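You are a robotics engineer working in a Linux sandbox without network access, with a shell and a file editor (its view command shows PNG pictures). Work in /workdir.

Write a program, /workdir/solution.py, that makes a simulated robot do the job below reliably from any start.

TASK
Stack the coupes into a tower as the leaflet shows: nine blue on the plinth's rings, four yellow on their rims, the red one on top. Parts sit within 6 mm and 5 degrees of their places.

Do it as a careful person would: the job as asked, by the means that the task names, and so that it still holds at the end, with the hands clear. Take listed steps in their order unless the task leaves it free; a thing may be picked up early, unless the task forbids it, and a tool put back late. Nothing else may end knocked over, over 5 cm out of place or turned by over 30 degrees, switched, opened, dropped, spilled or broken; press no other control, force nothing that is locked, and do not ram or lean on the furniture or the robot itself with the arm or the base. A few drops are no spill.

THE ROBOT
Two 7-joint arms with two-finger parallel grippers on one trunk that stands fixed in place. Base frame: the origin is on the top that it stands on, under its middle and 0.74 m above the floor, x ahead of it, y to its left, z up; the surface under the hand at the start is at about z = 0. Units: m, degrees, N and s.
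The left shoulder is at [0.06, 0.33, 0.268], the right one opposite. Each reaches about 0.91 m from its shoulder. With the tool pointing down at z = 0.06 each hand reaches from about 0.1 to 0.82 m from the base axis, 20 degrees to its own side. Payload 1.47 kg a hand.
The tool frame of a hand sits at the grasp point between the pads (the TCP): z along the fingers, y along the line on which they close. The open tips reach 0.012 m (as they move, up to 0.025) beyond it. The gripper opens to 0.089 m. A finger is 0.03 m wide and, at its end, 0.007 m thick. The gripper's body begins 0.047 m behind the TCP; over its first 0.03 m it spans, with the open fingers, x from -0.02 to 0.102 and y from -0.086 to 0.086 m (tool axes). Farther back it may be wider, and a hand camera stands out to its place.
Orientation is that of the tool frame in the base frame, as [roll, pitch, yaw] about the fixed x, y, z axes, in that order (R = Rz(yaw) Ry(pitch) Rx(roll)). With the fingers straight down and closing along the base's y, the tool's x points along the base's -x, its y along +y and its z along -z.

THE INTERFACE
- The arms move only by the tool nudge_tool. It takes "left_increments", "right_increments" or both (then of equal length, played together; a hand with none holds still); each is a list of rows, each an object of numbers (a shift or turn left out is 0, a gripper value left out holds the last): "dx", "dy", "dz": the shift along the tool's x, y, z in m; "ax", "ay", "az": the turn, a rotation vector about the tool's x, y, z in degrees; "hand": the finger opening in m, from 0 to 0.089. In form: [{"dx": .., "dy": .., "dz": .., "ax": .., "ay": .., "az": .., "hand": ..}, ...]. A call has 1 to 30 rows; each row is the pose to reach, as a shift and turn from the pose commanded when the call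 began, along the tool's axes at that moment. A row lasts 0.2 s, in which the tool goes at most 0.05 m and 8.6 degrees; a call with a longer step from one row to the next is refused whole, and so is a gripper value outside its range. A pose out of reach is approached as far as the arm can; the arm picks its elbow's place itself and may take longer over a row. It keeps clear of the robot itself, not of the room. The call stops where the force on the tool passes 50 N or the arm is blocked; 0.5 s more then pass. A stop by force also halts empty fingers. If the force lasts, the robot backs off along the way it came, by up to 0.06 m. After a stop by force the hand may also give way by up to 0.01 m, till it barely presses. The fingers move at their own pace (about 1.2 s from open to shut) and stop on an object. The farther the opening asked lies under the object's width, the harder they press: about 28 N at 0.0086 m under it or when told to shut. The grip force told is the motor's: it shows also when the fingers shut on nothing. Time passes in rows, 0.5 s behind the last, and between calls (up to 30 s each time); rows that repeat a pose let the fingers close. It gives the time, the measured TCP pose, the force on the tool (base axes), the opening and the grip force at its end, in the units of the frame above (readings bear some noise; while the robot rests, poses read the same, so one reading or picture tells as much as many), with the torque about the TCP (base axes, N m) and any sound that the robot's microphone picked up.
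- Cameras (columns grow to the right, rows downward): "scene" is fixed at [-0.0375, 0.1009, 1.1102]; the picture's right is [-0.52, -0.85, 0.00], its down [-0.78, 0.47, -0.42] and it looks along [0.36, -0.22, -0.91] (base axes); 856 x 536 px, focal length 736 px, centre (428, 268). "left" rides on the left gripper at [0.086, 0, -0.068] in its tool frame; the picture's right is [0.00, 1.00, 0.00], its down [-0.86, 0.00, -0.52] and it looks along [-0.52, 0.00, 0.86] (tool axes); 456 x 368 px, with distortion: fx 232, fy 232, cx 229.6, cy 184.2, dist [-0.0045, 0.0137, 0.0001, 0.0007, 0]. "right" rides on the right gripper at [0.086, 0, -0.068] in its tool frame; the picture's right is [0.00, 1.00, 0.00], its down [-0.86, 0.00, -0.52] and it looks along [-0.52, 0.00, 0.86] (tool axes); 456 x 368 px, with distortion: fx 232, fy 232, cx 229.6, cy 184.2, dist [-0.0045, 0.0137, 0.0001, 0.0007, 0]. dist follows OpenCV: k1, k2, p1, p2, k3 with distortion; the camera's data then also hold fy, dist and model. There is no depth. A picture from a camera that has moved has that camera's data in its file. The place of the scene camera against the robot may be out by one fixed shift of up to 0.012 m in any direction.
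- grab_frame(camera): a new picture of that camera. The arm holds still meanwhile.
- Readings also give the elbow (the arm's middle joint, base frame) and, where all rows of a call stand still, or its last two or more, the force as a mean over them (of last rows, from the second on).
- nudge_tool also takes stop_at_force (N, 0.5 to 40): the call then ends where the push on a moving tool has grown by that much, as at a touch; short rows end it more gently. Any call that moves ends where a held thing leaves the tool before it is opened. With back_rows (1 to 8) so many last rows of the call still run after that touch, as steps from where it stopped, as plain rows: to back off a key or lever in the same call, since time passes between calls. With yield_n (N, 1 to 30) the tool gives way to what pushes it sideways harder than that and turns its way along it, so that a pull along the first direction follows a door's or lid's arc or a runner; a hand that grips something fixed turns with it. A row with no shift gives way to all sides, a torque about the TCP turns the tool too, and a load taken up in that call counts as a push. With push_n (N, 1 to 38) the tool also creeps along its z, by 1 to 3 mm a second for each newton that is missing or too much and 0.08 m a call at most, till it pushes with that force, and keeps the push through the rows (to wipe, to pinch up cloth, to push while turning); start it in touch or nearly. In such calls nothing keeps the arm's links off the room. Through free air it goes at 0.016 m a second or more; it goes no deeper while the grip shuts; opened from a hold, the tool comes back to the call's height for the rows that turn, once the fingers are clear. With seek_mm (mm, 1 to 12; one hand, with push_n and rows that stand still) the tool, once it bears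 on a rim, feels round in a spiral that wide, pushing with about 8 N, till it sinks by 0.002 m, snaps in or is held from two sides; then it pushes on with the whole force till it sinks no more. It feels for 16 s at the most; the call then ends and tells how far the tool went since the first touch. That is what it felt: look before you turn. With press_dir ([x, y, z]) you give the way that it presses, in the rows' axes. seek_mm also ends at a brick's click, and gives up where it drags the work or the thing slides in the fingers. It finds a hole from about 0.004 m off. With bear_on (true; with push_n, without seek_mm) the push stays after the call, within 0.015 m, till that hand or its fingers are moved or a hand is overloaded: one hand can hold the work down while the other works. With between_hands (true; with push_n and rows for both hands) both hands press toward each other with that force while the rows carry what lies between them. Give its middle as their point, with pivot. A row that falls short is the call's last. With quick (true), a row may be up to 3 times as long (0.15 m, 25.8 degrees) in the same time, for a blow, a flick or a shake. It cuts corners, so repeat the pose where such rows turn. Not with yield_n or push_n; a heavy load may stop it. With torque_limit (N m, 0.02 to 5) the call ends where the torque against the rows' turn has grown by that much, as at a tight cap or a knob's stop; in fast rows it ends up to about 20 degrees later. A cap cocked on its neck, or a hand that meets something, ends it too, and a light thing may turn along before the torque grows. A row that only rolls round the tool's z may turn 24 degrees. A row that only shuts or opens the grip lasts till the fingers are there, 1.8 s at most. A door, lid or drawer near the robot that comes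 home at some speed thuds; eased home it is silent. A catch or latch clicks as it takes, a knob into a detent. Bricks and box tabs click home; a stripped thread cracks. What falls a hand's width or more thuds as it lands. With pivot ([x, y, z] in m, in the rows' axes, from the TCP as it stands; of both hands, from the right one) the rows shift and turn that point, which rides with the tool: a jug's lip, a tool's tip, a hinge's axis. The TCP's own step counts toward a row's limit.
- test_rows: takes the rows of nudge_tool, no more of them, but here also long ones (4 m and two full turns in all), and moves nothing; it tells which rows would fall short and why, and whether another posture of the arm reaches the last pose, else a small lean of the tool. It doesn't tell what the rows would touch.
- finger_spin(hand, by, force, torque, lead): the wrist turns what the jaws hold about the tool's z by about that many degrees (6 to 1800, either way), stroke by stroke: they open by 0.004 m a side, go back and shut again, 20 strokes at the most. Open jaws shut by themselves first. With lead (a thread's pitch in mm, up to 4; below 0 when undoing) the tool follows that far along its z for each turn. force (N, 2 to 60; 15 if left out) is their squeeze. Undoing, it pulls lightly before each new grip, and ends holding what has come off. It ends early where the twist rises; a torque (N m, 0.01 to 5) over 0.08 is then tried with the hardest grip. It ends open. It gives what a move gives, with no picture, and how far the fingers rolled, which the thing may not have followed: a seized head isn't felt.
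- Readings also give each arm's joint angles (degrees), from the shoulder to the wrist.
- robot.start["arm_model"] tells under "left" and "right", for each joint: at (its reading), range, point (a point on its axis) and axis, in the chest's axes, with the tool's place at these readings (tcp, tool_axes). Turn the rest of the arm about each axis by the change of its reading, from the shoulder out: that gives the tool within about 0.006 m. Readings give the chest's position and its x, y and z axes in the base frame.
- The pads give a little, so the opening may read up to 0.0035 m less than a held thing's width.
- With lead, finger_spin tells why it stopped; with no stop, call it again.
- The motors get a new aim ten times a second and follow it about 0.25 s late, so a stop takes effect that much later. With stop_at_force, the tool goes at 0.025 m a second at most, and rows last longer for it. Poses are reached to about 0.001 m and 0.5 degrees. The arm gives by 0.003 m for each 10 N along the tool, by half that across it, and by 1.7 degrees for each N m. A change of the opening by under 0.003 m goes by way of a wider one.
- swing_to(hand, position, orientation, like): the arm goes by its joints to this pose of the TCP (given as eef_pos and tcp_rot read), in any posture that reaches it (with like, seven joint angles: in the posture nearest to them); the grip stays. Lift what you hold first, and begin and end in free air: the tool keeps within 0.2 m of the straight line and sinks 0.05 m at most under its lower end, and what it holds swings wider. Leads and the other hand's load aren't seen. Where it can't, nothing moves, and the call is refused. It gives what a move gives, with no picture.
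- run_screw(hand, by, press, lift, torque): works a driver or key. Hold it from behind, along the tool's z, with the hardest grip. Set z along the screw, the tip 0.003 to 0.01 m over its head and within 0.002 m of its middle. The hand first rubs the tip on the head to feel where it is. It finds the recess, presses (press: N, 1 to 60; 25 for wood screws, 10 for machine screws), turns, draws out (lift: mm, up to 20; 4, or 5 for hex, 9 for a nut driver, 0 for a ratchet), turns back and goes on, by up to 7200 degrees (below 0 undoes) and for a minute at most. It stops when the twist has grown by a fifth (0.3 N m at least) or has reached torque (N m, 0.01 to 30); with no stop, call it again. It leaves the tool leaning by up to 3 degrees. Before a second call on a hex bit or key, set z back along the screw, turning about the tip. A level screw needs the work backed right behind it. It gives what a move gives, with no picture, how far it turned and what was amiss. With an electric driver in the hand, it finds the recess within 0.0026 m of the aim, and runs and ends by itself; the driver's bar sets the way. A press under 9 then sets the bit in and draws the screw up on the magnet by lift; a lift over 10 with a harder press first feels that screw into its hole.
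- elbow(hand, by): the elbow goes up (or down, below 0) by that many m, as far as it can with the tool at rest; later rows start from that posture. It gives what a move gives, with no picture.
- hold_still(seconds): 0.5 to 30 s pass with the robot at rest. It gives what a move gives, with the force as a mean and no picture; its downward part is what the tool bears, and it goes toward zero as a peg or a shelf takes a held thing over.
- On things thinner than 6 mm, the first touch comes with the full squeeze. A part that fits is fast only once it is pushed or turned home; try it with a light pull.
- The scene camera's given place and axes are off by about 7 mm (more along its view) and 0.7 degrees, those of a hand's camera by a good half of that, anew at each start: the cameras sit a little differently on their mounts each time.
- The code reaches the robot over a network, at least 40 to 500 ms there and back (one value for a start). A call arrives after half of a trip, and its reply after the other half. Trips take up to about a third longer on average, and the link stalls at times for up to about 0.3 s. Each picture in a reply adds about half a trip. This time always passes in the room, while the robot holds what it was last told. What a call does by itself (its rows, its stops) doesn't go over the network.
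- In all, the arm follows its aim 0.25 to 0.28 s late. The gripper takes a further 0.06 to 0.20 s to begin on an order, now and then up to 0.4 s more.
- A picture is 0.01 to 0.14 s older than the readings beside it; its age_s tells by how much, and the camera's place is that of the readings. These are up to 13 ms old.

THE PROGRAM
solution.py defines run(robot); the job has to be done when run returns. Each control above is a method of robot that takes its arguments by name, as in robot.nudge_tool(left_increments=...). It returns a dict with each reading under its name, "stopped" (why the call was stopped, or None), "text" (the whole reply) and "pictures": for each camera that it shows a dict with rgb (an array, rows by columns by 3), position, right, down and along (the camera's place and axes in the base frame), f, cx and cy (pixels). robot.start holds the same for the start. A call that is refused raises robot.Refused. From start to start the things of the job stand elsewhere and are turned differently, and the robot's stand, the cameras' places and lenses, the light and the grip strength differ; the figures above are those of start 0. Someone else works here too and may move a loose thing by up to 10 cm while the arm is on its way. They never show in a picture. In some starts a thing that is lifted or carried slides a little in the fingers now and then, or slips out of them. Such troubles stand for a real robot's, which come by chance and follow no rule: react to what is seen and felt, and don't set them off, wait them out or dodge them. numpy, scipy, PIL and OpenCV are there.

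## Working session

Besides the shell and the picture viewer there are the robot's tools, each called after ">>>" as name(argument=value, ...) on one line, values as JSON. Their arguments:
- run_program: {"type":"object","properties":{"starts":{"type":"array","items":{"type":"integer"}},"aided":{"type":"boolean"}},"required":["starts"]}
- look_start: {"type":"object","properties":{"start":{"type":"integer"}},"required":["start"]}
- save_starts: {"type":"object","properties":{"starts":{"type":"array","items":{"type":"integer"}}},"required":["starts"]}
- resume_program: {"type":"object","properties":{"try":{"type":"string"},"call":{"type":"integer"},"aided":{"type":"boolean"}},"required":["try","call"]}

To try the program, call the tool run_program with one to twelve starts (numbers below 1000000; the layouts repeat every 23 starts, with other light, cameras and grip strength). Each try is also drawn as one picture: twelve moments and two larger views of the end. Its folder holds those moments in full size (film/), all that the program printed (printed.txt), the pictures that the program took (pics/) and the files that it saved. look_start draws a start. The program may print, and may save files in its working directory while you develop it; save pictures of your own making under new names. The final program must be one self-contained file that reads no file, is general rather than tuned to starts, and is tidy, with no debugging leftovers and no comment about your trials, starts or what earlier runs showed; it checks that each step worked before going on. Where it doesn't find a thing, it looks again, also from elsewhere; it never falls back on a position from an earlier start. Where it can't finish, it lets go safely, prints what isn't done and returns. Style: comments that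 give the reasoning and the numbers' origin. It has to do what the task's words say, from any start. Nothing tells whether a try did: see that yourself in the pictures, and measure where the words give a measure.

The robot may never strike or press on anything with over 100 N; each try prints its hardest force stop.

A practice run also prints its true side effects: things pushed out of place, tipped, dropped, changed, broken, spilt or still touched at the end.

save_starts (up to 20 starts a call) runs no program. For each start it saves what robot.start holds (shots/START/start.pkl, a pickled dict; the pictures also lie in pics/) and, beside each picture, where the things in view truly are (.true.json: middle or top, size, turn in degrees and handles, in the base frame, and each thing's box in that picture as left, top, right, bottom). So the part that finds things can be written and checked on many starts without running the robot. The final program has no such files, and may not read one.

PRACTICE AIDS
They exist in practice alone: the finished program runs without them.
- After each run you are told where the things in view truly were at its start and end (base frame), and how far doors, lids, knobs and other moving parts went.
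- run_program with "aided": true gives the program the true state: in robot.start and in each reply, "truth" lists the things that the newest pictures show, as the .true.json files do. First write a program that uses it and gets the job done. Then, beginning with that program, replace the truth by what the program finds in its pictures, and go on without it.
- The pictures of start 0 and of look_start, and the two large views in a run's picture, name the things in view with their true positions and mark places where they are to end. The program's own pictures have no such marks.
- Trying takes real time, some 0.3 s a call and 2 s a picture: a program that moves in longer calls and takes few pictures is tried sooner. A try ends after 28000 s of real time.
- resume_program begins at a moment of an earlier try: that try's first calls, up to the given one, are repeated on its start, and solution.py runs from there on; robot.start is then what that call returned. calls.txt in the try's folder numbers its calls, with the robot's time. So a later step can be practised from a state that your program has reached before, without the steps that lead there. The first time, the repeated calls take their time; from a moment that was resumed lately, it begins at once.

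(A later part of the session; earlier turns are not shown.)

```bash
cd /workdir/dev; cat mock.py
```

```text
"""Kinematic stand-in for the robot, to test the planner's logic offline."""
import sys, copy, types, time, os
sys.dont_write_bytecode = True
sys.path.insert(0, os.environ.get('SOL', '/workdir'))
os.environ.setdefault('OMP_NUM_THREADS','1'); os.environ.setdefault('OPENBLAS_NUM_THREADS','1')
import numpy as np, cv2
cv2.setNumThreads(1)
import c as C
import solution as S
from scipy.spatial.transform import Rotation as Rot
COL = {'blue': (0.12, 0.30, 0.66), 'yellow': (0.80, 0.56, 0.10), 'red': (0.70, 0.10, 0.14)}
BALL = S.circles([(np.sqrt(1 - z * z), z) for z in np.linspace(-1, 1, 7)], 12)
CAM = np.array([[0, 1, 0], [-0.857, 0, -0.515], [-0.515, 0, 0.857]])

CEN = [-.2,-.19,0,-.1,0,.1,.1,0,-.15,0,-.05,-.15,-.2,-.05,-.09,0,-.04,0,.1,-.1,.1,-.15,0]
import json
def layout(L):
    th = json.load(open('/workdir/dev/layouts.json')).get(str(L), [])
    for k in (L, L + 23, L + 46):
        if k < 63:
            for t in C.truth(k):
                if not any(t['name'] == o['name'] and np.linalg.norm(np.subtract(t['centre'], o['centre'])) < 0.03 for o in th): th.append(t)
    return th

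class Mock:
    class Refused(Exception): pass
    def __init__(self, n, slips=(), moves=(), seed=0, jitter=0, knocks=(), shove=None):
        self.knocks, self.shove = dict(knocks), shove
        self.rng = np.random.default_rng(seed + n)
        st = C.start(n); th = layout(n % 23)
        self.st = st; self.t = 0; self.events = []; self.carries = 0; self.slips = dict(slips); self.moves = set(moves); self.pics = 0; self.tests = 0; self.swings = 0
        pl = [t for t in th if 'plinth' in t['name']][0]; lf = [t for t in th if t['name'] == 'leaflet'][0]
        self.plinth = np.array([*pl['centre'][:2], (pl['yaw'] + 45) % 90 - 45]); self.mid = CEN[n % 23]
        self.leaflet = np.array([lf['centre'][0] - 0.0985, lf['centre'][1], (lf['yaw'] + 45) % 90 - 45])
        self.coupes = [S.Coupe(t['name'].split()[0], (*t['centre'][:2], 0)) for t in th if t['name'].endswith('coupe')]
        for col, cnt in S.COUNTS.items():
            have = [k for k in self.coupes if k.colour == col]
            for k in have[cnt:]: self.coupes.remove(k)
            for _ in range(cnt - len(have)): self.coupes.append(S.Coupe(col, self.free_place(np.array([0.3, self.mid]), 0.45)))
        for _ in range(jitter):
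            for k in list(self.coupes):
                self.coupes.remove(k); self.coupes.append(S.Coupe(k.colour, self.free_place(k.sole[:2], 0.1)))
        self.start = st
        self.arms = {s: S.Arm(self, s) for s in ('left', 'right')}
        self.q = {s: a.angles for s, a in self.arms.items()}
        self.pose = {s: a.pose.copy() for s, a in self.arms.items()}
        self.gap = {s: 0.089 for s in self.arms}; self.held = {s: None for s in self.arms}; self.force = {s: 0 for s in self.arms}
        self.rays = {}; self.travel = 0
        self.start = dict(st, pictures={c: self.render(c) for c in ('scene', 'left', 'right')})
    def free_place(self, near, within):
        while True:
            p = near + self.rng.uniform(-within, within, 2)
            if (np.linalg.norm(p - near) < within and 0.02 < p[0] < self.leaflet[0] - 0.04 and abs(p[1] - self.mid) < 0.5
                and min(np.linalg.norm(p - b) for b in ((.06, .33), (.06, -.33), (0, 0))) > 0.105
                and np.abs(S.turned(p - self.plinth[:2], -self.plinth[2])).max() > 0.15
                and all(np.linalg.norm(k.along(0.04)[:2] - p) > 0.083 for k in self.coupes)): return np.append(p, 0)
    def render(self, cam):
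        self.pics += 1
        p = {k: v for k, v in self.st['pictures'][cam].items() if k != 'rgb'}
        h, w = self.st['pictures'][cam]['rgb'].shape[:2]
        if cam != 'scene':
            R = S.axes_of(self.pose[cam]); p['position'] = (self.pose[cam][:3] + R.apply([0.086, 0, -0.068])).tolist()
            p['right'], p['down'], p['along'] = R.apply(CAM / np.linalg.norm(CAM, axis=1, keepdims=True)).tolist()
        if cam not in self.rays:
            uv = np.stack(np.meshgrid(np.arange(w), np.arange(h)), -1).reshape(-1, 1, 2).astype(float)
            self.rays[cam] = S.at_height(cv2.undistortPoints(uv, C.K(p), C.D(p)).reshape(h, w, 2), 1).astype(np.float32)
        d = self.rays[cam] @ C.Rc(p).astype(np.float32); o = np.float32(p['position'])
        img = np.full((h, w, 3), 0.75, np.float32)
        t = -o[2] / np.minimum(d[..., 2], -1e-3); img[(np.abs(o[1] + t * d[..., 1] - self.mid) > 0.63) | (o[0] + t * d[..., 0] < -0.12)] = 0.35
        t = (0.012 - o[2]) / np.minimum(d[..., 2], -1e-3); xy = S.turned(o[:2] + t[..., None] * d[..., :2] - self.plinth[:2], -self.plinth[2])
        on = np.abs(xy).max(-1) < 0.105
        rr = np.linalg.norm(xy[on] - np.clip(np.round(xy[on] / 0.062), -1, 1) * 0.062, axis=-1); px = t[on] / p['f']
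        img[on] = 0.16 + np.clip((0.0008 - np.abs(rr - 0.0256)) / px + 0.5, 0, 1)[:, None] * np.float32((0.5, 0.45, 0.36))
        a = self.leaflet[2]; up = np.append(S.unit(a) * 0.5, 0.866); ac = np.append(S.unit(a + 90), 0); n = np.cross(up, ac); o0 = np.append(self.leaflet[:2], 0)
        t = ((o0 - o) @ n) / (d @ n + 1e-9); P = o + t[..., None] * d - o0
        row = np.floor(15.5 - P @ up / 0.02).astype(int); col = np.floor(10.5 - P @ ac / 0.02).astype(int)
        on = (t > 0) & (row >= 0) & (row < 15) & (col >= 0) & (col < 21)
        img[on] = np.array([[0.2 + 0.3 * '#+.'.index(m) for m in r] for r in S.LEAFLET])[row[on], col[on], None]
        v = types.SimpleNamespace(position=o, axes=C.Rc(p), focal=np.array([p['f'], p.get('fy', p['f'])]), centre=np.array([p['cx'], p['cy']]), dist=C.D(p))
        def paint(part, colour, alpha):
            if ((part - o) @ v.axes[2]).min() < 0.01: return
            px = S.View.project(v, part); lo = np.clip(px.min(0).astype(int) - 2, 0, (w, h)); hi = np.clip(px.max(0).astype(int) + 3, 0, (w, h))
            if (hi - lo).min() < 2: return
            m = np.zeros(((hi[1] - lo[1]) * 4, (hi[0] - lo[0]) * 4), np.uint8)
            cv2.fillConvexPoly(m, cv2.convexHull(np.round(((px - lo + 0.5) * 4 - 0.5) * 4).astype(np.int32)), 255, shift=2)
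            m = cv2.resize(m, tuple(hi - lo), interpolation=cv2.INTER_AREA)[..., None] / 255 * alpha
            sub = img[lo[1]:hi[1], lo[0]:hi[0]]; sub += m * (np.float32(colour) - sub)
        balls = [b for b in np.vstack([S.POLE] + [a.bulk(self.q[s])[:32 if s == cam else 36] for s, a in self.arms.items()]) if np.linalg.norm(b[:3] - o) > b[3] + 0.03]
        for k in sorted(self.coupes + balls, key=lambda k: -np.linalg.norm((k[:3] if isinstance(k, np.ndarray) else k.along(0.05)) - o)):
            if isinstance(k, np.ndarray):
                paint(k[:3] + BALL * min(k[3] - 0.006, 0.065), (0.55,) * 3, 1); continue
            bowl, foot, stem = k.parts(48)
            for part, al in ((foot, 0.9), (stem, 0.7), (bowl, 0.75)): paint(part, COL[k.colour], al)
        if cam != 'scene':
            for part in S.hand_corners(self.pose[cam], self.gap[cam])[:2]: paint(part, (0.08,) * 3, 1)
            img[int(0.85 * h):] = 0.1
        img = cv2.GaussianBlur(img, (0, 0), 0.6) + self.rng.normal(0, 0.004, img.shape).astype(np.float32)
        p['rgb'] = np.clip(img * 255, 0, 255).astype(np.uint8); p['age_s'] = 0.05
        if os.environ.get('PICS'): cv2.imwrite('/tmp/mock_%03d_%s.png' % (self.pics, cam), p['rgb'][..., ::-1])
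        return p
    def reply(self, stopped=None):
        r = {'t': round(self.t, 1), 'stopped': stopped, 'text': stopped or '', 'pictures': {}}
        for s in self.arms:
            r.update({s + '_eef_pos': (self.pose[s][:3] + self.rng.normal(0, 0.0002, 3)).tolist(), s + '_tcp_rot': S.wrap(self.pose[s][3:]).tolist(), s + '_joint angles': self.q[s].tolist(),
                      s + '_finger_gap': self.gap[s], s + '_grip_force': self.force[s], s + '_wrist_force': [0, 0, 0]})
        return r
    def grab_frame(self, camera): self.t += 0.15; return {'pictures': {camera: self.render(camera)}}
    def hold_still(self, seconds): self.t += seconds; return self.reply()
    def goals(self, side, rows):
        p0 = self.pose[side]; R0 = S.axes_of(p0); out = []; last = p0
        for r in rows:
            e = (R0 * Rot.from_rotvec([r.get(k, 0) for k in ('ax', 'ay', 'az')], degrees=True)).as_euler('xyz', degrees=True)
            last = np.append(p0[:3] + R0.apply([r.get(k, 0) for k in ('dx', 'dy', 'dz')]), last[3:] + S.wrap(e - last[3:])); out.append(last)
        return out
    def selfhit(self, side, q, pose):
        if q is None or self.arms[side].slack(q) < 0: return 'joint'
        o = 'left' if side == 'right' else 'right'; mine = self.arms[side].bulk(q); his = self.arms[o].bulk(self.q[o])
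        if S.between(mine[S.SWINGING], his) < 0 or S.clearance(pose, his) < -0.003: return 'other arm'
        if S.between(mine[S.SWINGING], S.POLE) < 0 or S.clearance(pose, S.POLE) < -0.003: return 'pole'
        if S.between(mine[S.WRIST], mine[S.TRUNK]) < 0 or S.clearance(pose, mine[S.TRUNK]) < -0.003: return 'own trunk'
    def test_rows(self, **k):
        self.tests += 1; self.t += 0.5
        side = 'left' if 'left_increments' in k else 'right'; rows = k[side + '_increments']; assert len(rows) <= 30
        q = self.q[side]; g = np.vstack([self.pose[side]] + self.goals(side, rows))
        if np.linalg.norm(np.diff(g[:, :3], axis=0), axis=1).sum() > 4: raise self.Refused('long')
        for pose in S.eased(g, 0.04):
            q = self.arms[side].solve(pose, q); why = self.selfhit(side, q, pose)
            if why: return {'text': 'would fall short: %s at %s' % (why, pose.round(2))}
        return {'text': 'every row is in reach'}
    def swing_to(self, hand, position, orientation, like):
        self.t += 1.5; self.swings += 1; self.q[hand] = self.arms[hand].solve(self.pose[hand], np.array(like)); return self.reply()
    def support(self, k):
        z = 0.012 if np.abs(S.turned(k.sole[:2] - self.plinth[:2], -self.plinth[2])).max() < 0.105 else 0
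        if k.lying: return 0.012 * (np.abs(S.turned(k.shell()[:, :2] - self.plinth[:2], -self.plinth[2])).max(1)[k.shell()[:, 2] < k.shell()[:, 2].min() + 0.008] < 0.105).any()
        return max([z] + [o.sole[2] + 0.078 for o in self.coupes if o is not k and o.tilt < 5 and np.linalg.norm(o.sole[:2] - k.sole[:2]) < 0.05 and o.sole[2] + 0.06 < k.sole[2]])
    def lay(self, k):
        """Put it on its side somewhere near."""
        near = k.sole[:2].copy(); others = np.vstack([o.shell() for o in self.coupes if o is not k] + [S.leaflet_sheet(self.leaflet, 0.01)])
        for n in range(1000):
            p = near + self.rng.normal(0, 0.08 + n / 2000, 2)
            k.axes = Rot.from_euler('yz', [86.7, self.rng.uniform(-180, 180)], degrees=True); k.sole = np.append(p, 0.024) - 0.039 * k.axis * (1, 1, 0)
            ends = np.array([k.along(0), k.along(0.078)])[:, :2]; off = np.abs(S.turned(ends - self.plinth[:2], -self.plinth[2])).max(1) - 0.105
            if off.max() < -0.003: k.sole[2] += 0.012
            elif off.min() < 0.03: continue
            if (0.0 < p[0] < self.leaflet[0] - 0.03 and abs(p[1] - self.mid) < 0.56 and min(np.linalg.norm(p - b) for b in ((.06, .33), (.06, -.33), (0, 0))) > 0.105
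                and k.clearance(others) > 0.002): return
    def note(self, what):
        if what[:30] not in [e[:30] for e in self.events[-2:]]: self.events.append(what); print('  MOCK EVENT', what)
    def knock(self, kind):
        on = [k for k in self.coupes if k.sole[2] > 0.005 and k.tilt < 5 and k not in self.held.values()]
        top = [k for k in on if not any(np.linalg.norm(o.sole[:2] - k.sole[:2]) < 0.05 and o.sole[2] > k.sole[2] + 0.05 for o in on)]
        for _ in range(2 if kind == 'two' else 1):
            if not top: return
            k = top.pop(self.rng.integers(len(top))); print('  MOCK knock', kind, k.colour, k.sole.round(3))
            if kind == 'shift':
                for _ in range(50):
                    p = k.sole + np.append(S.unit(self.rng.uniform(0, 360)) * self.rng.uniform(0.007, 0.012), 0)
                    if all(np.linalg.norm(o.sole - p) > 0.0565 for o in on if o is not k): k.sole = p; break
            else: self.lay(k)
    def grip(self, side, want):
        pose = self.pose[side]; R = S.axes_of(pose); k = self.held[side]
        if k is not None and want > 0.056:
            self.held[side] = None; low = k.shell()[:, 2].min(); sup = self.support(k)
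            if k.tilt < 15 and low - sup < 0.02: k.axes = Rot.identity(); k.sole[2] = sup
            elif abs(k.tilt - 90) < 12 and low - sup < 0.005: pass
            else: self.note('dropped %.3f tilt %.0f' % (low - sup, k.tilt)); self.lay(k)
        if self.held[side] is None:
            self.gap[side] = want; self.force[side] = 0
            for k in self.coupes:
                loc = R.apply(k.along(0.068) - pose[:3], inverse=True)
                if want < 0.056 and abs(k.axis @ R.apply([0, 1, 0])) < 0.2 and abs(loc[0]) < 0.016 and abs(loc[1]) < 0.014 and -0.016 < loc[2] < 0.024:
                    k.sole = k.sole - R.apply([0, loc[1], 0]); self.held[side] = k; self.gap[side] = 0.0555; self.force[side] = 28; self.carries += 1; self.travel = 0
                    self.slip_at = self.rng.uniform(0.05, 0.5)
    def nudge_tool(self, stop_at_force=None, **k):
        side = 'left' if 'left_increments' in k else 'right'; rows = k[side + '_increments']; assert 0 < len(rows) <= 30
        arm = self.arms[side]; self.t += 0.7; goals = self.goals(side, rows)
        for a, b in zip([self.pose[side]] + goals, goals):
            if np.linalg.norm(a[:3] - b[:3]) > 0.0501 or np.degrees((S.axes_of(a).inv() * S.axes_of(b)).magnitude()) > 8.61: raise self.Refused('long row')
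        if self.shove and self.held[side] is not None:
            self.plinth[:2] += self.shove; self.shove = None
            for k in list(self.coupes):
                if k is not self.held[side] and np.abs(S.turned(k.sole[:2] - self.plinth[:2], -self.plinth[2])).max() < 0.14:
                    self.coupes.remove(k); k.sole = self.free_place(k.sole[:2], 0.3); self.coupes.append(k)
        if self.carries in self.moves and self.held[side] is None and goals[-1][2] < 0.13 and not stop_at_force and len(rows) > 6:
            k = sorted(self.coupes, key=lambda k: np.linalg.norm(k.sole[:2] - goals[-1][:2]))[self.rng.integers(3)]
            if k.sole[2] < 0.005:
                self.moves.discard(self.carries); self.coupes.remove(k); k.sole = self.free_place(k.sole[:2], 0.1); self.coupes.append(k); print('  MOCK moved', k.colour, k.sole.round(3))
        for row, goal in zip(rows, goals):
            self.t += 0.2
            if 'hand' in row: self.grip(side, row['hand'])
            n = int(np.linalg.norm(goal[:3] - self.pose[side][:3]) / (0.001 if stop_at_force else 0.02)) + 1
            for pose in np.linspace(self.pose[side], goal, n + 1)[1:]:
                q = arm.solve(pose, self.q[side]); why = self.selfhit(side, q, pose) if not stop_at_force else None
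                if why: self.note('fell short: ' + why + str(pose.round(2))); return self.reply()
                h = self.held[side]; others = [o.shell() for o in self.coupes if o is not h and np.linalg.norm(o.sole - pose[:3]) < 0.3]
                pts = np.vstack(others + [S.leaflet_sheet(self.leaflet, 0.02)])
                hit = 'hand' if S.clearance(pose, pts, S.hand_boxes(self.gap[side])) <= 0 or S.hand_corners(pose, self.gap[side])[..., 2].min() < 0 else None
                if h is not None:
                    new = S.carried(h, self.pose[side], pose); low = new.shell()[:, 2].min() - 0.002
                    if low < self.support(h) - 0.0003 and pose[2] < self.pose[side][2] - 1e-4:
                        if not stop_at_force: self.note('held rams support')
                        return self.reply('touch')
                    if new.clearance(pts) <= 0 and np.linalg.norm(new.shell()[::3, None] - pts, axis=-1).min() < 0.002: hit = 'held'
                if hit:
                    self.note('%s hits something at %s guarded=%s' % (hit, pose.round(3), stop_at_force)); return self.reply('the force on the tool passed its limit')
                b = arm.bulk(q)[S.SWINGING]; room = np.minimum(0.64 + b[:, 1] - self.mid - b[:, 3], np.maximum(0.65 - b[:, 1] + self.mid, 0.22 - b[:, 0]) - b[:, 3]).min()
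                if S.between(b, pts) < 0: self.note('arm hits things %s' % side)
                if room < 0 and self.t > 12: self.note('wall %s %.3f' % (side, room))
                if h is not None:
                    h.sole, h.axes = new.sole, new.axes; self.travel += np.linalg.norm(pose[:3] - self.pose[side][:3])
                self.pose[side], self.q[side] = pose, q
                if h is not None and self.carries in self.slips and self.travel > self.slip_at:
                    kind = self.slips.pop(self.carries); print('  MOCK slip', kind, h.sole.round(3))
                    if kind == 'slide':
                        ax = h.axes.apply(S.axes_of(pose).apply([0, 1, 0]), inverse=True); m = h.moved([0, 0, self.rng.uniform(-0.016, 0.007), *(ax[:2] * self.rng.uniform(-3, 3))]); h.sole, h.axes = m.sole, m.axes
                    else:
                        self.held[side] = None; self.gap[side] = 0.04; self.force[side] = 0
                        if kind == 'lie': self.lay(h)
                        else:
                            self.coupes.remove(h); h.sole = self.free_place(h.sole[:2], 0.2); self.coupes.append(h); h.axes = Rot.identity()
                            if kind == 'flip': h.axes = Rot.from_euler('x', 180, degrees=True); h.sole[2] = 0.078
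                        if self.carries in self.knocks: self.knock(self.knocks.pop(self.carries))
                        return self.reply('what the hand held has left it')
        return self.reply()
    def verdict(self):
        slots = [(0, c, 'blue') for c in S.RINGS] + [(1, c / 2, 'yellow') for c in S.RINGS if c.all()] + [(2, np.zeros(2), 'red')]
        errs = [min(np.linalg.norm(k.sole - S.at_height(S.on_plinth(self.plinth, c), 0.012 + 0.078 * l)) + (k.tilt > 5) for k in self.coupes if k.colour == col) for l, c, col in slots]
        return '%s done=%d worst=%.1f carries=%d t=%d pics=%d tests=%d swings=%d events=%s' % ('OK ' if max(errs) < 0.006 and not self.events else 'BAD', sum(e < 0.006 for e in errs), max(errs) * 1000, self.carries, self.t, self.pics, self.tests, self.swings, self.events)

def one(n, **k):
    m = Mock(n, **k); t0 = time.time()
    S.Recorder.save = lambda self: None
    try: S.run(m)
    except Exception:
        import traceback; traceback.print_exc(file=sys.stdout); m.events.append('CRASH')
    print('RESULT', n, m.verdict(), 'cpu %d' % (time.time() - t0), flush=True)

def fuzz(seed):
    r = np.random.default_rng(seed); n = int(r.integers(63))
    slips = {int(c): str(r.choice(['lie', 'stand', 'flip', 'slide'], p=[.6, .1, .05, .25])) for c in r.integers(1, 20, r.integers(1, 5))}
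    knocks = {c: str(r.choice(['shift', 'lie', 'two'])) for c in slips if r.random() < 0.25}
    k = dict(seed=seed, slips=slips, knocks=knocks, moves=[int(c) for c in r.integers(0, 15, r.integers(3))], jitter=int(r.random() < 0.5))
    if r.random() < 0.08: k['shove'] = tuple(r.uniform(-0.04, 0.04, 2).round(3).tolist())
    print('FUZZ', n, k); return n, k

if __name__ == '__main__':
    if sys.argv[1][0] == 'f': n, k = fuzz(int(sys.argv[1][1:])); one(n, **k); sys.exit()
    k = eval(os.environ.get('OPT', '{}'))
    for n in sys.argv[1:]: one(int(n), **k)
```

```bash
cd /workdir; grep -v "^  held\|^  down\|\]   held\|\]   down\|\]   no \|   no way" runs/018_start180/dbg.txt | cut -c1-200 | head -150
```

```text
[0] room: leaflet [ 0.51  -0.152  0.   ] walls [-0.724  0.516] 0.86
[0] cal scene 207 [ 0.2061  0.028  -3.9721  0.0134]
[0] home left [  0.41   0.39   0.36 180.     0.    10.  ] [ 22.71 -25.55 -25.   117.23 -10.52  86.26  10.58]
[0] home right [  0.34  -0.56   0.36 180.     0.   -40.  ] [ 43.96 -51.4  -50.   114.22 -37.67 101.66  38.46]
[17] cal left 216 [ 0.2218  0.0243 -3.4657  0.0092]
[17] cal left 197 [ 0.2209  0.0303 -3.4777  0.0094]
[17] cal left 208 [ 0.2154  0.0281 -3.4736  0.0099]
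[17] room: leaflet [ 0.51  -0.152  0.   ] walls [-0.724  0.516] 0.88
[17] home left [  0.41   0.39   0.36 180.     0.    10.  ] [ 22.71 -25.55 -25.   117.23 -10.52  86.26  10.58]
[17] home right [  0.34  -0.56   0.36 180.     0.   -40.  ] [ 43.96 -51.4  -50.   114.22 -37.67 101.66  38.46]
[33] cal right 216 [ 0.2166  0.0256 -3.306   0.0084]
[33] cal right 194 [ 0.2169  0.031  -3.339   0.008 ]
[33] cal right 207 [ 0.2223  0.0293 -3.365   0.0074]
[33] room: leaflet [ 0.51  -0.152  0.   ] walls [-0.724  0.516] 0.89
[40] cal scene 209 [ 0.2062  0.0279 -3.974   0.0134]
[40] room: leaflet [ 0.51  -0.152  0.   ] walls [-0.724  0.516] 0.93
[40] room: leaflet [ 0.522 -0.152  0.   ] walls [-0.724  0.516] 0.93
[40] home left [  0.41   0.39   0.36 180.     0.    10.  ] [ 22.71 -25.55 -25.   117.23 -10.52  86.26  10.58]
[40] home right [  0.34  -0.56   0.36 180.     0.   -40.  ] [ 43.96 -51.4  -50.   114.22 -37.67 101.66  38.46]
[40]   new blue [0.507 0.272 0.   ] scene 1.0
[40]   new blue [0.377 0.323 0.   ] scene 1.0
[40]   new blue [ 0.183 -0.185  0.   ] scene 0.88
[40]   new blue [ 0.362 -0.291  0.   ] scene 0.99
[40]   new blue [ 0.33  -0.465  0.   ] scene 0.95
[40]   new blue [0.205 0.336 0.   ] scene 0.97
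[40]   new blue [ 0.207 -0.282  0.   ] scene 0.98
[40]   new blue [ 0.37  -0.173  0.   ] scene 0.99
[40]   new yellow [ 0.219 -0.384  0.   ] scene 0.96
[40]   new yellow [0.295 0.227 0.   ] scene 0.97
[40]   new yellow [0.141 0.219 0.   ] scene 1.0
[40]   new yellow [ 0.429 -0.518  0.   ] scene 1.0
[40]   new red [ 0.456 -0.068  0.   ] scene 1.0
[40] front [1. 1.] [25.7 25.6 13.3 13.2] 
 [[0.2 0.9 1.4 0.9 0.9 1.  0.9 0.9 0.9 0.2 0.9 0.9 0.9 0.2]
 [0.2 0.9 0.9 0.9 0.9 0.9 0.9 0.9 0.9 0.2 0.9 0.9 0.9 0.2]]
[40] plinth at [ 0.219   0.0274 -3.5903  0.012 ], rings fit to 0.27 mm; leaflet at [ 0.522 -0.152  0.   ]; middle -0.104 {'left': [1.6, 1.1, -3.7, -0.3, -0.2, -0.3], 'right': [2.6, 4.0, -3.2, 0.0, -0.
[62]   new blue [ 0.074 -0.443  0.   ] left 0.86
[62] searched; missing [] 14
[70] pick left yellow [0.1407 0.2196 0.    ] moved [-1.4  0.8  0. ] 0.98 gap 0.0555 28.5 twist 0 pitch 20.0 swivels [None, None, None] [None, None, None]
[80] None: off by [-1.2  0.3  0. ] mm 0.85 left 123.5 [0.38 0.19 0.  ]
[93] pick right yellow [ 0.2181 -0.3817  0.    ] moved [-1.   2.4  0. ] 0.93 gap 0.0544 28.0 twist 14 pitch 20.0 swivels [None, None, None] [None, None, None]
[103] None: off by [-0.8 -0.5  0. ] mm 0.9 right 174.4 [ 0.23 -0.53  0.  ]
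[111]   new blue [ 0.022 -0.454  0.   ] scene 0.67
[111] TROUBLE the blue coupe is not where it was seen [   0.123   -0.479    0.14   180.062  -43.97  -217.726] 
[120] pick right blue [ 0.3693 -0.1714  0.    ] moved [0.9 3.7 0. ] 0.68 gap 0.0557 28.1 twist -135 pitch 0.0 swivels [None, None, None] [None, None, None]
[124]   plinth 144 [-0.1  0.1  0.1  1. ]
[131] blue at [-1.0, -1.0]: off by [-0.7 -0.3 -0. ] mm 0.7 right 243.6 [ 0.1532 -0.0306  0.012 ]
[139] pick right blue [ 0.361  -0.2891  0.    ] moved [-2.1  2.9  0. ] 0.66 gap 0.0541 27.7 twist -30 pitch 0.0 swivels [None, None, None] [None, None, None]
[150] blue at [-1.0, 0.0]: off by [-1.2  0.2 -0. ] mm 0.68 right 294.8 [0.1571 0.0313 0.012 ]
[158] pick right blue [ 0.3288 -0.4616  0.    ] moved [-0.9  3.   0. ] 0.88 gap 0.055 27.9 twist -30 pitch 0.0 swivels [None, None, None] [None, None, 0]
[171] blue at [-1.0, 1.0]: off by [-0.5  0.2 -0. ] mm 0.8 right 355.1 [0.161  0.0932 0.012 ]
[187] pick left blue [0.3765 0.3234 0.    ] moved [-0.1 -2.3  0. ] 0.91 gap 0.0543 27.2 twist 30 pitch 0.0 swivels [None, None, None] [None, None, None]
[198] blue at [0.0, -1.0]: off by [ 0.  -1.6 -0. ] mm 0.8 left 423.4 [ 0.2151 -0.0345  0.012 ]
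[204] pick left blue [0.5075 0.2726 0.    ] moved [-0.5 -0.1  0. ] 0.91 gap 0.0553 27.7 twist 104 pitch 0.0 swivels [None, None, None] [None, None, None]
[215] blue at [1.0, -1.0]: off by [-0.8 -1.2 -0. ] mm 0.75 left 462.1 [ 0.277  -0.0384  0.012 ]
[223] pick left blue [ 0.1818 -0.1844  0.    ] moved [-0.3  0.9  0. ] 0.82 gap 0.0557 27.7 twist 104 pitch 0.0 swivels [None, None, None] [None, None, None]
[234] blue at [0.0, 0.0]: off by [-1.  -1.3 -0. ] mm 0.78 left 502.7 [0.219  0.0274 0.012 ]
[240] pick left blue [ 0.2059 -0.2813  0.    ] moved [-0.1  1.   0. ] 0.89 gap 0.0536 28.0 twist 105 pitch 0.0 swivels [None, None, None] [None, None, None]
[251] blue at [1.0, 0.0]: off by [-0.8 -1.  -0. ] mm 0.78 left 542.4 [0.2809 0.0235 0.012 ]
[265] pick right blue [0.2044 0.3369 0.    ] moved [-0.7 -0.3  0. ] 0.73 gap 0.0556 27.8 twist -60 pitch 0.0 swivels [None, None, None] [None, None, None]
[276] blue at [0.0, 1.0]: off by [-0.3 -0.7 -0. ] mm 0.77 right 594.4 [0.2229 0.0893 0.012 ]
[287] pick left yellow [0.3793 0.1904 0.    ] moved [0.6 1.3 0. ] 0.88 gap 0.0555 28.0 twist 0 pitch 0.0 swivels [None, None, None] [None, None, None]
[297] None: off by [0.2 0.4 0. ] mm 0.73 left 654.2 [0.41 0.22 0.  ]
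[303] pick left yellow [0.2949 0.2279 0.    ] moved [-0.5 -0.   0. ] 0.89 gap 0.0541 27.9 twist 0 pitch 0.0 swivels [None, None, None] [None, None, None]
[313] None: off by [-0.4  0.2  0. ] mm 0.72 left 705.9 [0.38 0.31 0.  ]
[313] IMPASSE 1 [('red', array([ 0.457, -0.068,  0.   ]), 0), ('blue', array([ 0.024, -0.452,  0.   ]), 0), ('yellow', array([ 0.229, -0.53 ,  0.   ]), 0), ('yellow', array([ 0.429, -0.515,  0.   ]), 
[315] IMPASSE 2 [('red', array([ 0.457, -0.068,  0.   ]), 0), ('blue', array([ 0.024, -0.452,  0.   ]), 0), ('yellow', array([ 0.229, -0.53 ,  0.   ]), 0), ('yellow', array([ 0.429, -0.515,  0.   ]), 
[315] IMPASSE 3 [('red', array([ 0.457, -0.068,  0.   ]), 0), ('blue', array([ 0.024, -0.452,  0.   ]), 0), ('yellow', array([ 0.229, -0.53 ,  0.   ]), 0), ('yellow', array([ 0.429, -0.515,  0.   ]), 
```

```bash
cd /workdir; ls runs/018_start180 runs/018_start180/film | head -40; grep "\]   no " runs/018_start180/dbg.txt | grep "0.02\|0.074" | cut -c1-220 | head -40
```

```text
runs/018_start180:
calls.txt
dbg.txt
film
film.png
log.pkl
pics
printed.txt
solution.py

runs/018_start180/film:
00_0s.png
01_42s.png
02_64s.png
03_101s.png
04_147s.png
05_184s.png
06_269s.png
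07_329s.png
08_478s.png
09_625s.png
10_684s.png
11_739s.png
[80]   no fetch right [ 0.074 -0.443  0.   ] 0 20 -> [ 0.17 -0.56  0.  ] 44 [ 0.047 -0.001  0.053  0.117] [  0.19  -0.6    0.36 180.03   9.81 -63.92]
[80]   no fetch right [ 0.074 -0.443  0.   ] 0 20 -> [ 0.23 -0.56  0.  ] 0 [ 0.047 -0.001  0.053  0.117] [  0.19  -0.6    0.36 180.03   9.81 -63.92]
[80]   no fetch right [ 0.074 -0.443  0.   ] 0 20 -> [ 0.23 -0.56  0.  ] 44 [ 0.047 -0.001  0.053  0.117] [  0.19  -0.6    0.36 180.03   9.81 -63.92]
[80]   no fetch right [ 0.074 -0.443  0.   ] 0 20 -> [ 0.29 -0.56  0.  ] 0 [ 0.047 -0.001  0.053  0.117] [  0.19  -0.6    0.36 180.03   9.81 -63.92]
[80]   no fetch right [ 0.074 -0.443  0.   ] 0 32 -> [ 0.17 -0.56  0.  ] 44 [ 0.047 -0.001  0.043  0.116] [  0.21  -0.59   0.36 180.03  15.9  -60.15]
[80]   no fetch right [ 0.074 -0.443  0.   ] 0 32 -> [ 0.23 -0.56  0.  ] 44 [ 0.047 -0.001  0.043  0.116] [  0.21  -0.59   0.36 180.03  15.9  -60.15]
[80]   no fetch right [ 0.074 -0.443  0.   ] 0 32 -> [ 0.17 -0.56  0.  ] -89 [ 0.047 -0.001  0.043  0.116] [  0.21  -0.59   0.36 180.03  15.9  -60.15]
[80]   no fetch right [ 0.074 -0.443  0.   ] 0 32 -> [ 0.17 -0.56  0.  ] 89 [ 0.047 -0.001  0.043  0.116] [  0.21  -0.59   0.36 180.03  15.9  -60.15]
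[80]   no fetch right [ 0.074 -0.443  0.   ] 0 44 -> [ 0.17 -0.56  0.  ] 44 [ 0.047 -0.     0.03   0.116] [  0.27  -0.6    0.36 180.04  13.72 -52.94]
[80]   no fetch right [ 0.074 -0.443  0.   ] 0 44 -> [ 0.17 -0.56  0.  ] -89 [ 0.047 -0.     0.03   0.116] [  0.27  -0.6    0.36 180.04  13.72 -52.94]
[80]   no fetch right [ 0.074 -0.443  0.   ] 0 44 -> [ 0.23 -0.56  0.  ] 44 [ 0.047 -0.     0.03   0.116] [  0.27  -0.6    0.36 180.04  13.72 -52.94]
[80]   no fetch right [ 0.074 -0.443  0.   ] 28 44 -> [ 0.17 -0.56  0.  ] 44 [ 0.047 -0.006  0.004  0.114] [  0.29  -0.61   0.36 180.03  20.78 -46.08]
[80]   no fetch right [ 0.074 -0.443  0.   ] -135 -44 -> [ 0.17 -0.56  0.  ] -90 [ 0.047  0.003 -0.003  0.094] [   0.26   -0.58    0.32  180.    -42.56 -211.87]
[80]   no fetch right [ 0.074 -0.443  0.   ] 135 -44 -> [ 0.17 -0.56  0.  ] 90 [ 0.047 -0.005  0.09   0.123] [  0.11  -0.63   0.3  180.02 -25.98  16.24]
[80]   no fetch right [ 0.074 -0.443  0.   ] -135 -44 -> [ 0.23 -0.56  0.  ] -90 [ 0.047  0.003 -0.003  0.094] [   0.26   -0.58    0.32  180.    -42.56 -211.87]
[80]   no fetch right [ 0.074 -0.443  0.   ] -135 -44 -> [ 0.17 -0.56  0.  ] -135 [ 0.047  0.003 -0.003  0.094] [   0.26   -0.58    0.32  180.    -42.56 -211.87]
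[80]   no fetch right [ 0.074 -0.443  0.   ] -120 -55 -> [ 0.17 -0.56  0.  ] -90 [ 0.047  0.042 -0.     0.123] [   0.3    -0.54    0.32  180.    -55.   -202.71]
[80]   no carry right [ 0.074 -0.443  0.   ] 120 -55 -> [ 0.17 -0.56  0.  ] 90 [ 0.001  0.11  -0.002  0.125] [  0.07  -0.44   0.07 180.   -55.    37.29]
[80]   no fetch right [ 0.074 -0.443  0.   ] -120 -55 -> [ 0.17 -0.56  0.  ] -135 [ 0.047  0.042 -0.     0.123] [   0.3    -0.54    0.32  180.    -55.   -202.71]
[80]   no fetch right [ 0.074 -0.443  0.   ] -120 -55 -> [ 0.23 -0.56  0.  ] -90 [ 0.047  0.042 -0.     0.123] [   0.3    -0.54    0.32  180.    -55.   -202.71]
[80]   no fetch right [ 0.074 -0.443  0.   ] 0 20 -> [ 0.44 -0.23  0.  ] -44 [ 0.047 -0.001  0.053  0.117] [  0.19  -0.6    0.36 180.03   9.81 -63.92]
[80]   no fetch right [ 0.074 -0.443  0.   ] 0 20 -> [ 0.44 -0.23  0.  ] 89 [ 0.047 -0.001  0.053  0.117] [  0.19  -0.6    0.36 180.03   9.81 -63.92]
[80]   no fetch right [ 0.074 -0.443  0.   ] 0 20 -> [ 0.44 -0.23  0.  ] 0 [ 0.047 -0.001  0.053  0.117] [  0.19  -0.6    0.36 180.03   9.81 -63.92]
[80]   no fetch right [ 0.074 -0.443  0.   ] 0 20 -> [0.41 0.01 0.  ] 0 [ 0.047 -0.001  0.053  0.117] [  0.19  -0.6    0.36 180.03   9.81 -63.92]
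[80]   no fetch right [ 0.074 -0.443  0.   ] 0 32 -> [0.41 0.01 0.  ] 0 [ 0.047 -0.001  0.043  0.116] [  0.21  -0.59   0.36 180.03  15.9  -60.15]
[80]   no fetch right [ 0.074 -0.443  0.   ] 0 32 -> [0.41 0.01 0.  ] 44 [ 0.047 -0.001  0.043  0.116] [  0.21  -0.59   0.36 180.03  15.9  -60.15]
[80]   no fetch right [ 0.074 -0.443  0.   ] 0 32 -> [ 0.44 -0.23  0.  ] 89 [ 0.047 -0.001  0.043  0.116] [  0.21  -0.59   0.36 180.03  15.9  -60.15]
[80]   no fetch right [ 0.074 -0.443  0.   ] 0 32 -> [0.41 0.01 0.  ] 89 [ 0.047 -0.001  0.043  0.116] [  0.21  -0.59   0.36 180.03  15.9  -60.15]
[80]   no fetch right [ 0.074 -0.443  0.   ] 0 44 -> [0.41 0.01 0.  ] 0 [ 0.047 -0.     0.03   0.116] [  0.27  -0.6    0.36 180.04  13.72 -52.94]
[80]   no fetch right [ 0.074 -0.443  0.   ] 0 44 -> [0.41 0.01 0.  ] 89 [ 0.047 -0.     0.03   0.116] [  0.27  -0.6    0.36 180.04  13.72 -52.94]
[80]   no fetch right [ 0.074 -0.443  0.   ] 0 44 -> [0.41 0.01 0.  ] 134 [ 0.047 -0.     0.03   0.116] [  0.27  -0.6    0.36 180.04  13.72 -52.94]
[80]   no fetch right [ 0.074 -0.443  0.   ] 0 44 -> [0.41 0.07 0.  ] 135 [ 0.047 -0.     0.03   0.116] [  0.27  -0.6    0.36 180.04  13.72 -52.94]
[80]   no fetch right [ 0.074 -0.443  0.   ] -135 -44 -> [ 0.44 -0.23  0.  ] -90 [ 0.047  0.003 -0.003  0.094] [   0.26   -0.58    0.32  180.    -42.56 -211.87]
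[80]   no fetch right [ 0.074 -0.443  0.   ] 135 -44 -> [ 0.44 -0.23  0.  ] 135 [ 0.047 -0.005  0.09   0.123] [  0.11  -0.63   0.3  180.02 -25.98  16.24]
[80]   no fetch right [ 0.074 -0.443  0.   ] -135 -44 -> [0.41 0.01 0.  ] -135 [ 0.047  0.003 -0.003  0.094] [   0.26   -0.58    0.32  180.    -42.56 -211.87]
[80]   no fetch right [ 0.074 -0.443  0.   ] 135 -44 -> [ 0.44 -0.23  0.  ] 45 [ 0.047 -0.005  0.09   0.123] [  0.11  -0.63   0.3  180.02 -25.98  16.24]
[80]   no fetch right [ 0.074 -0.443  0.   ] -120 -55 -> [0.41 0.01 0.  ] -135 [ 0.047  0.042 -0.     0.123] [   0.3    -0.54    0.32  180.    -55.   -202.71]
[80]   no fetch right [ 0.074 -0.443  0.   ] -120 -55 -> [0.41 0.01 0.  ] -90 [ 0.047  0.042 -0.     0.123] [   0.3    -0.54    0.32  180.    -55.   -202.71]
[80]   no carry right [ 0.074 -0.443  0.   ] 120 -55 -> [0.41 0.07 0.  ] 135 things [0.05  0.007 0.    0.02 ]
[80]   no fetch right [ 0.074 -0.443  0.   ] -120 -55 -> [0.41 0.01 0.  ] -45 [ 0.047  0.042 -0.     0.123] [   0.3    -0.54    0.32  180.    -55.   -202.71]
```

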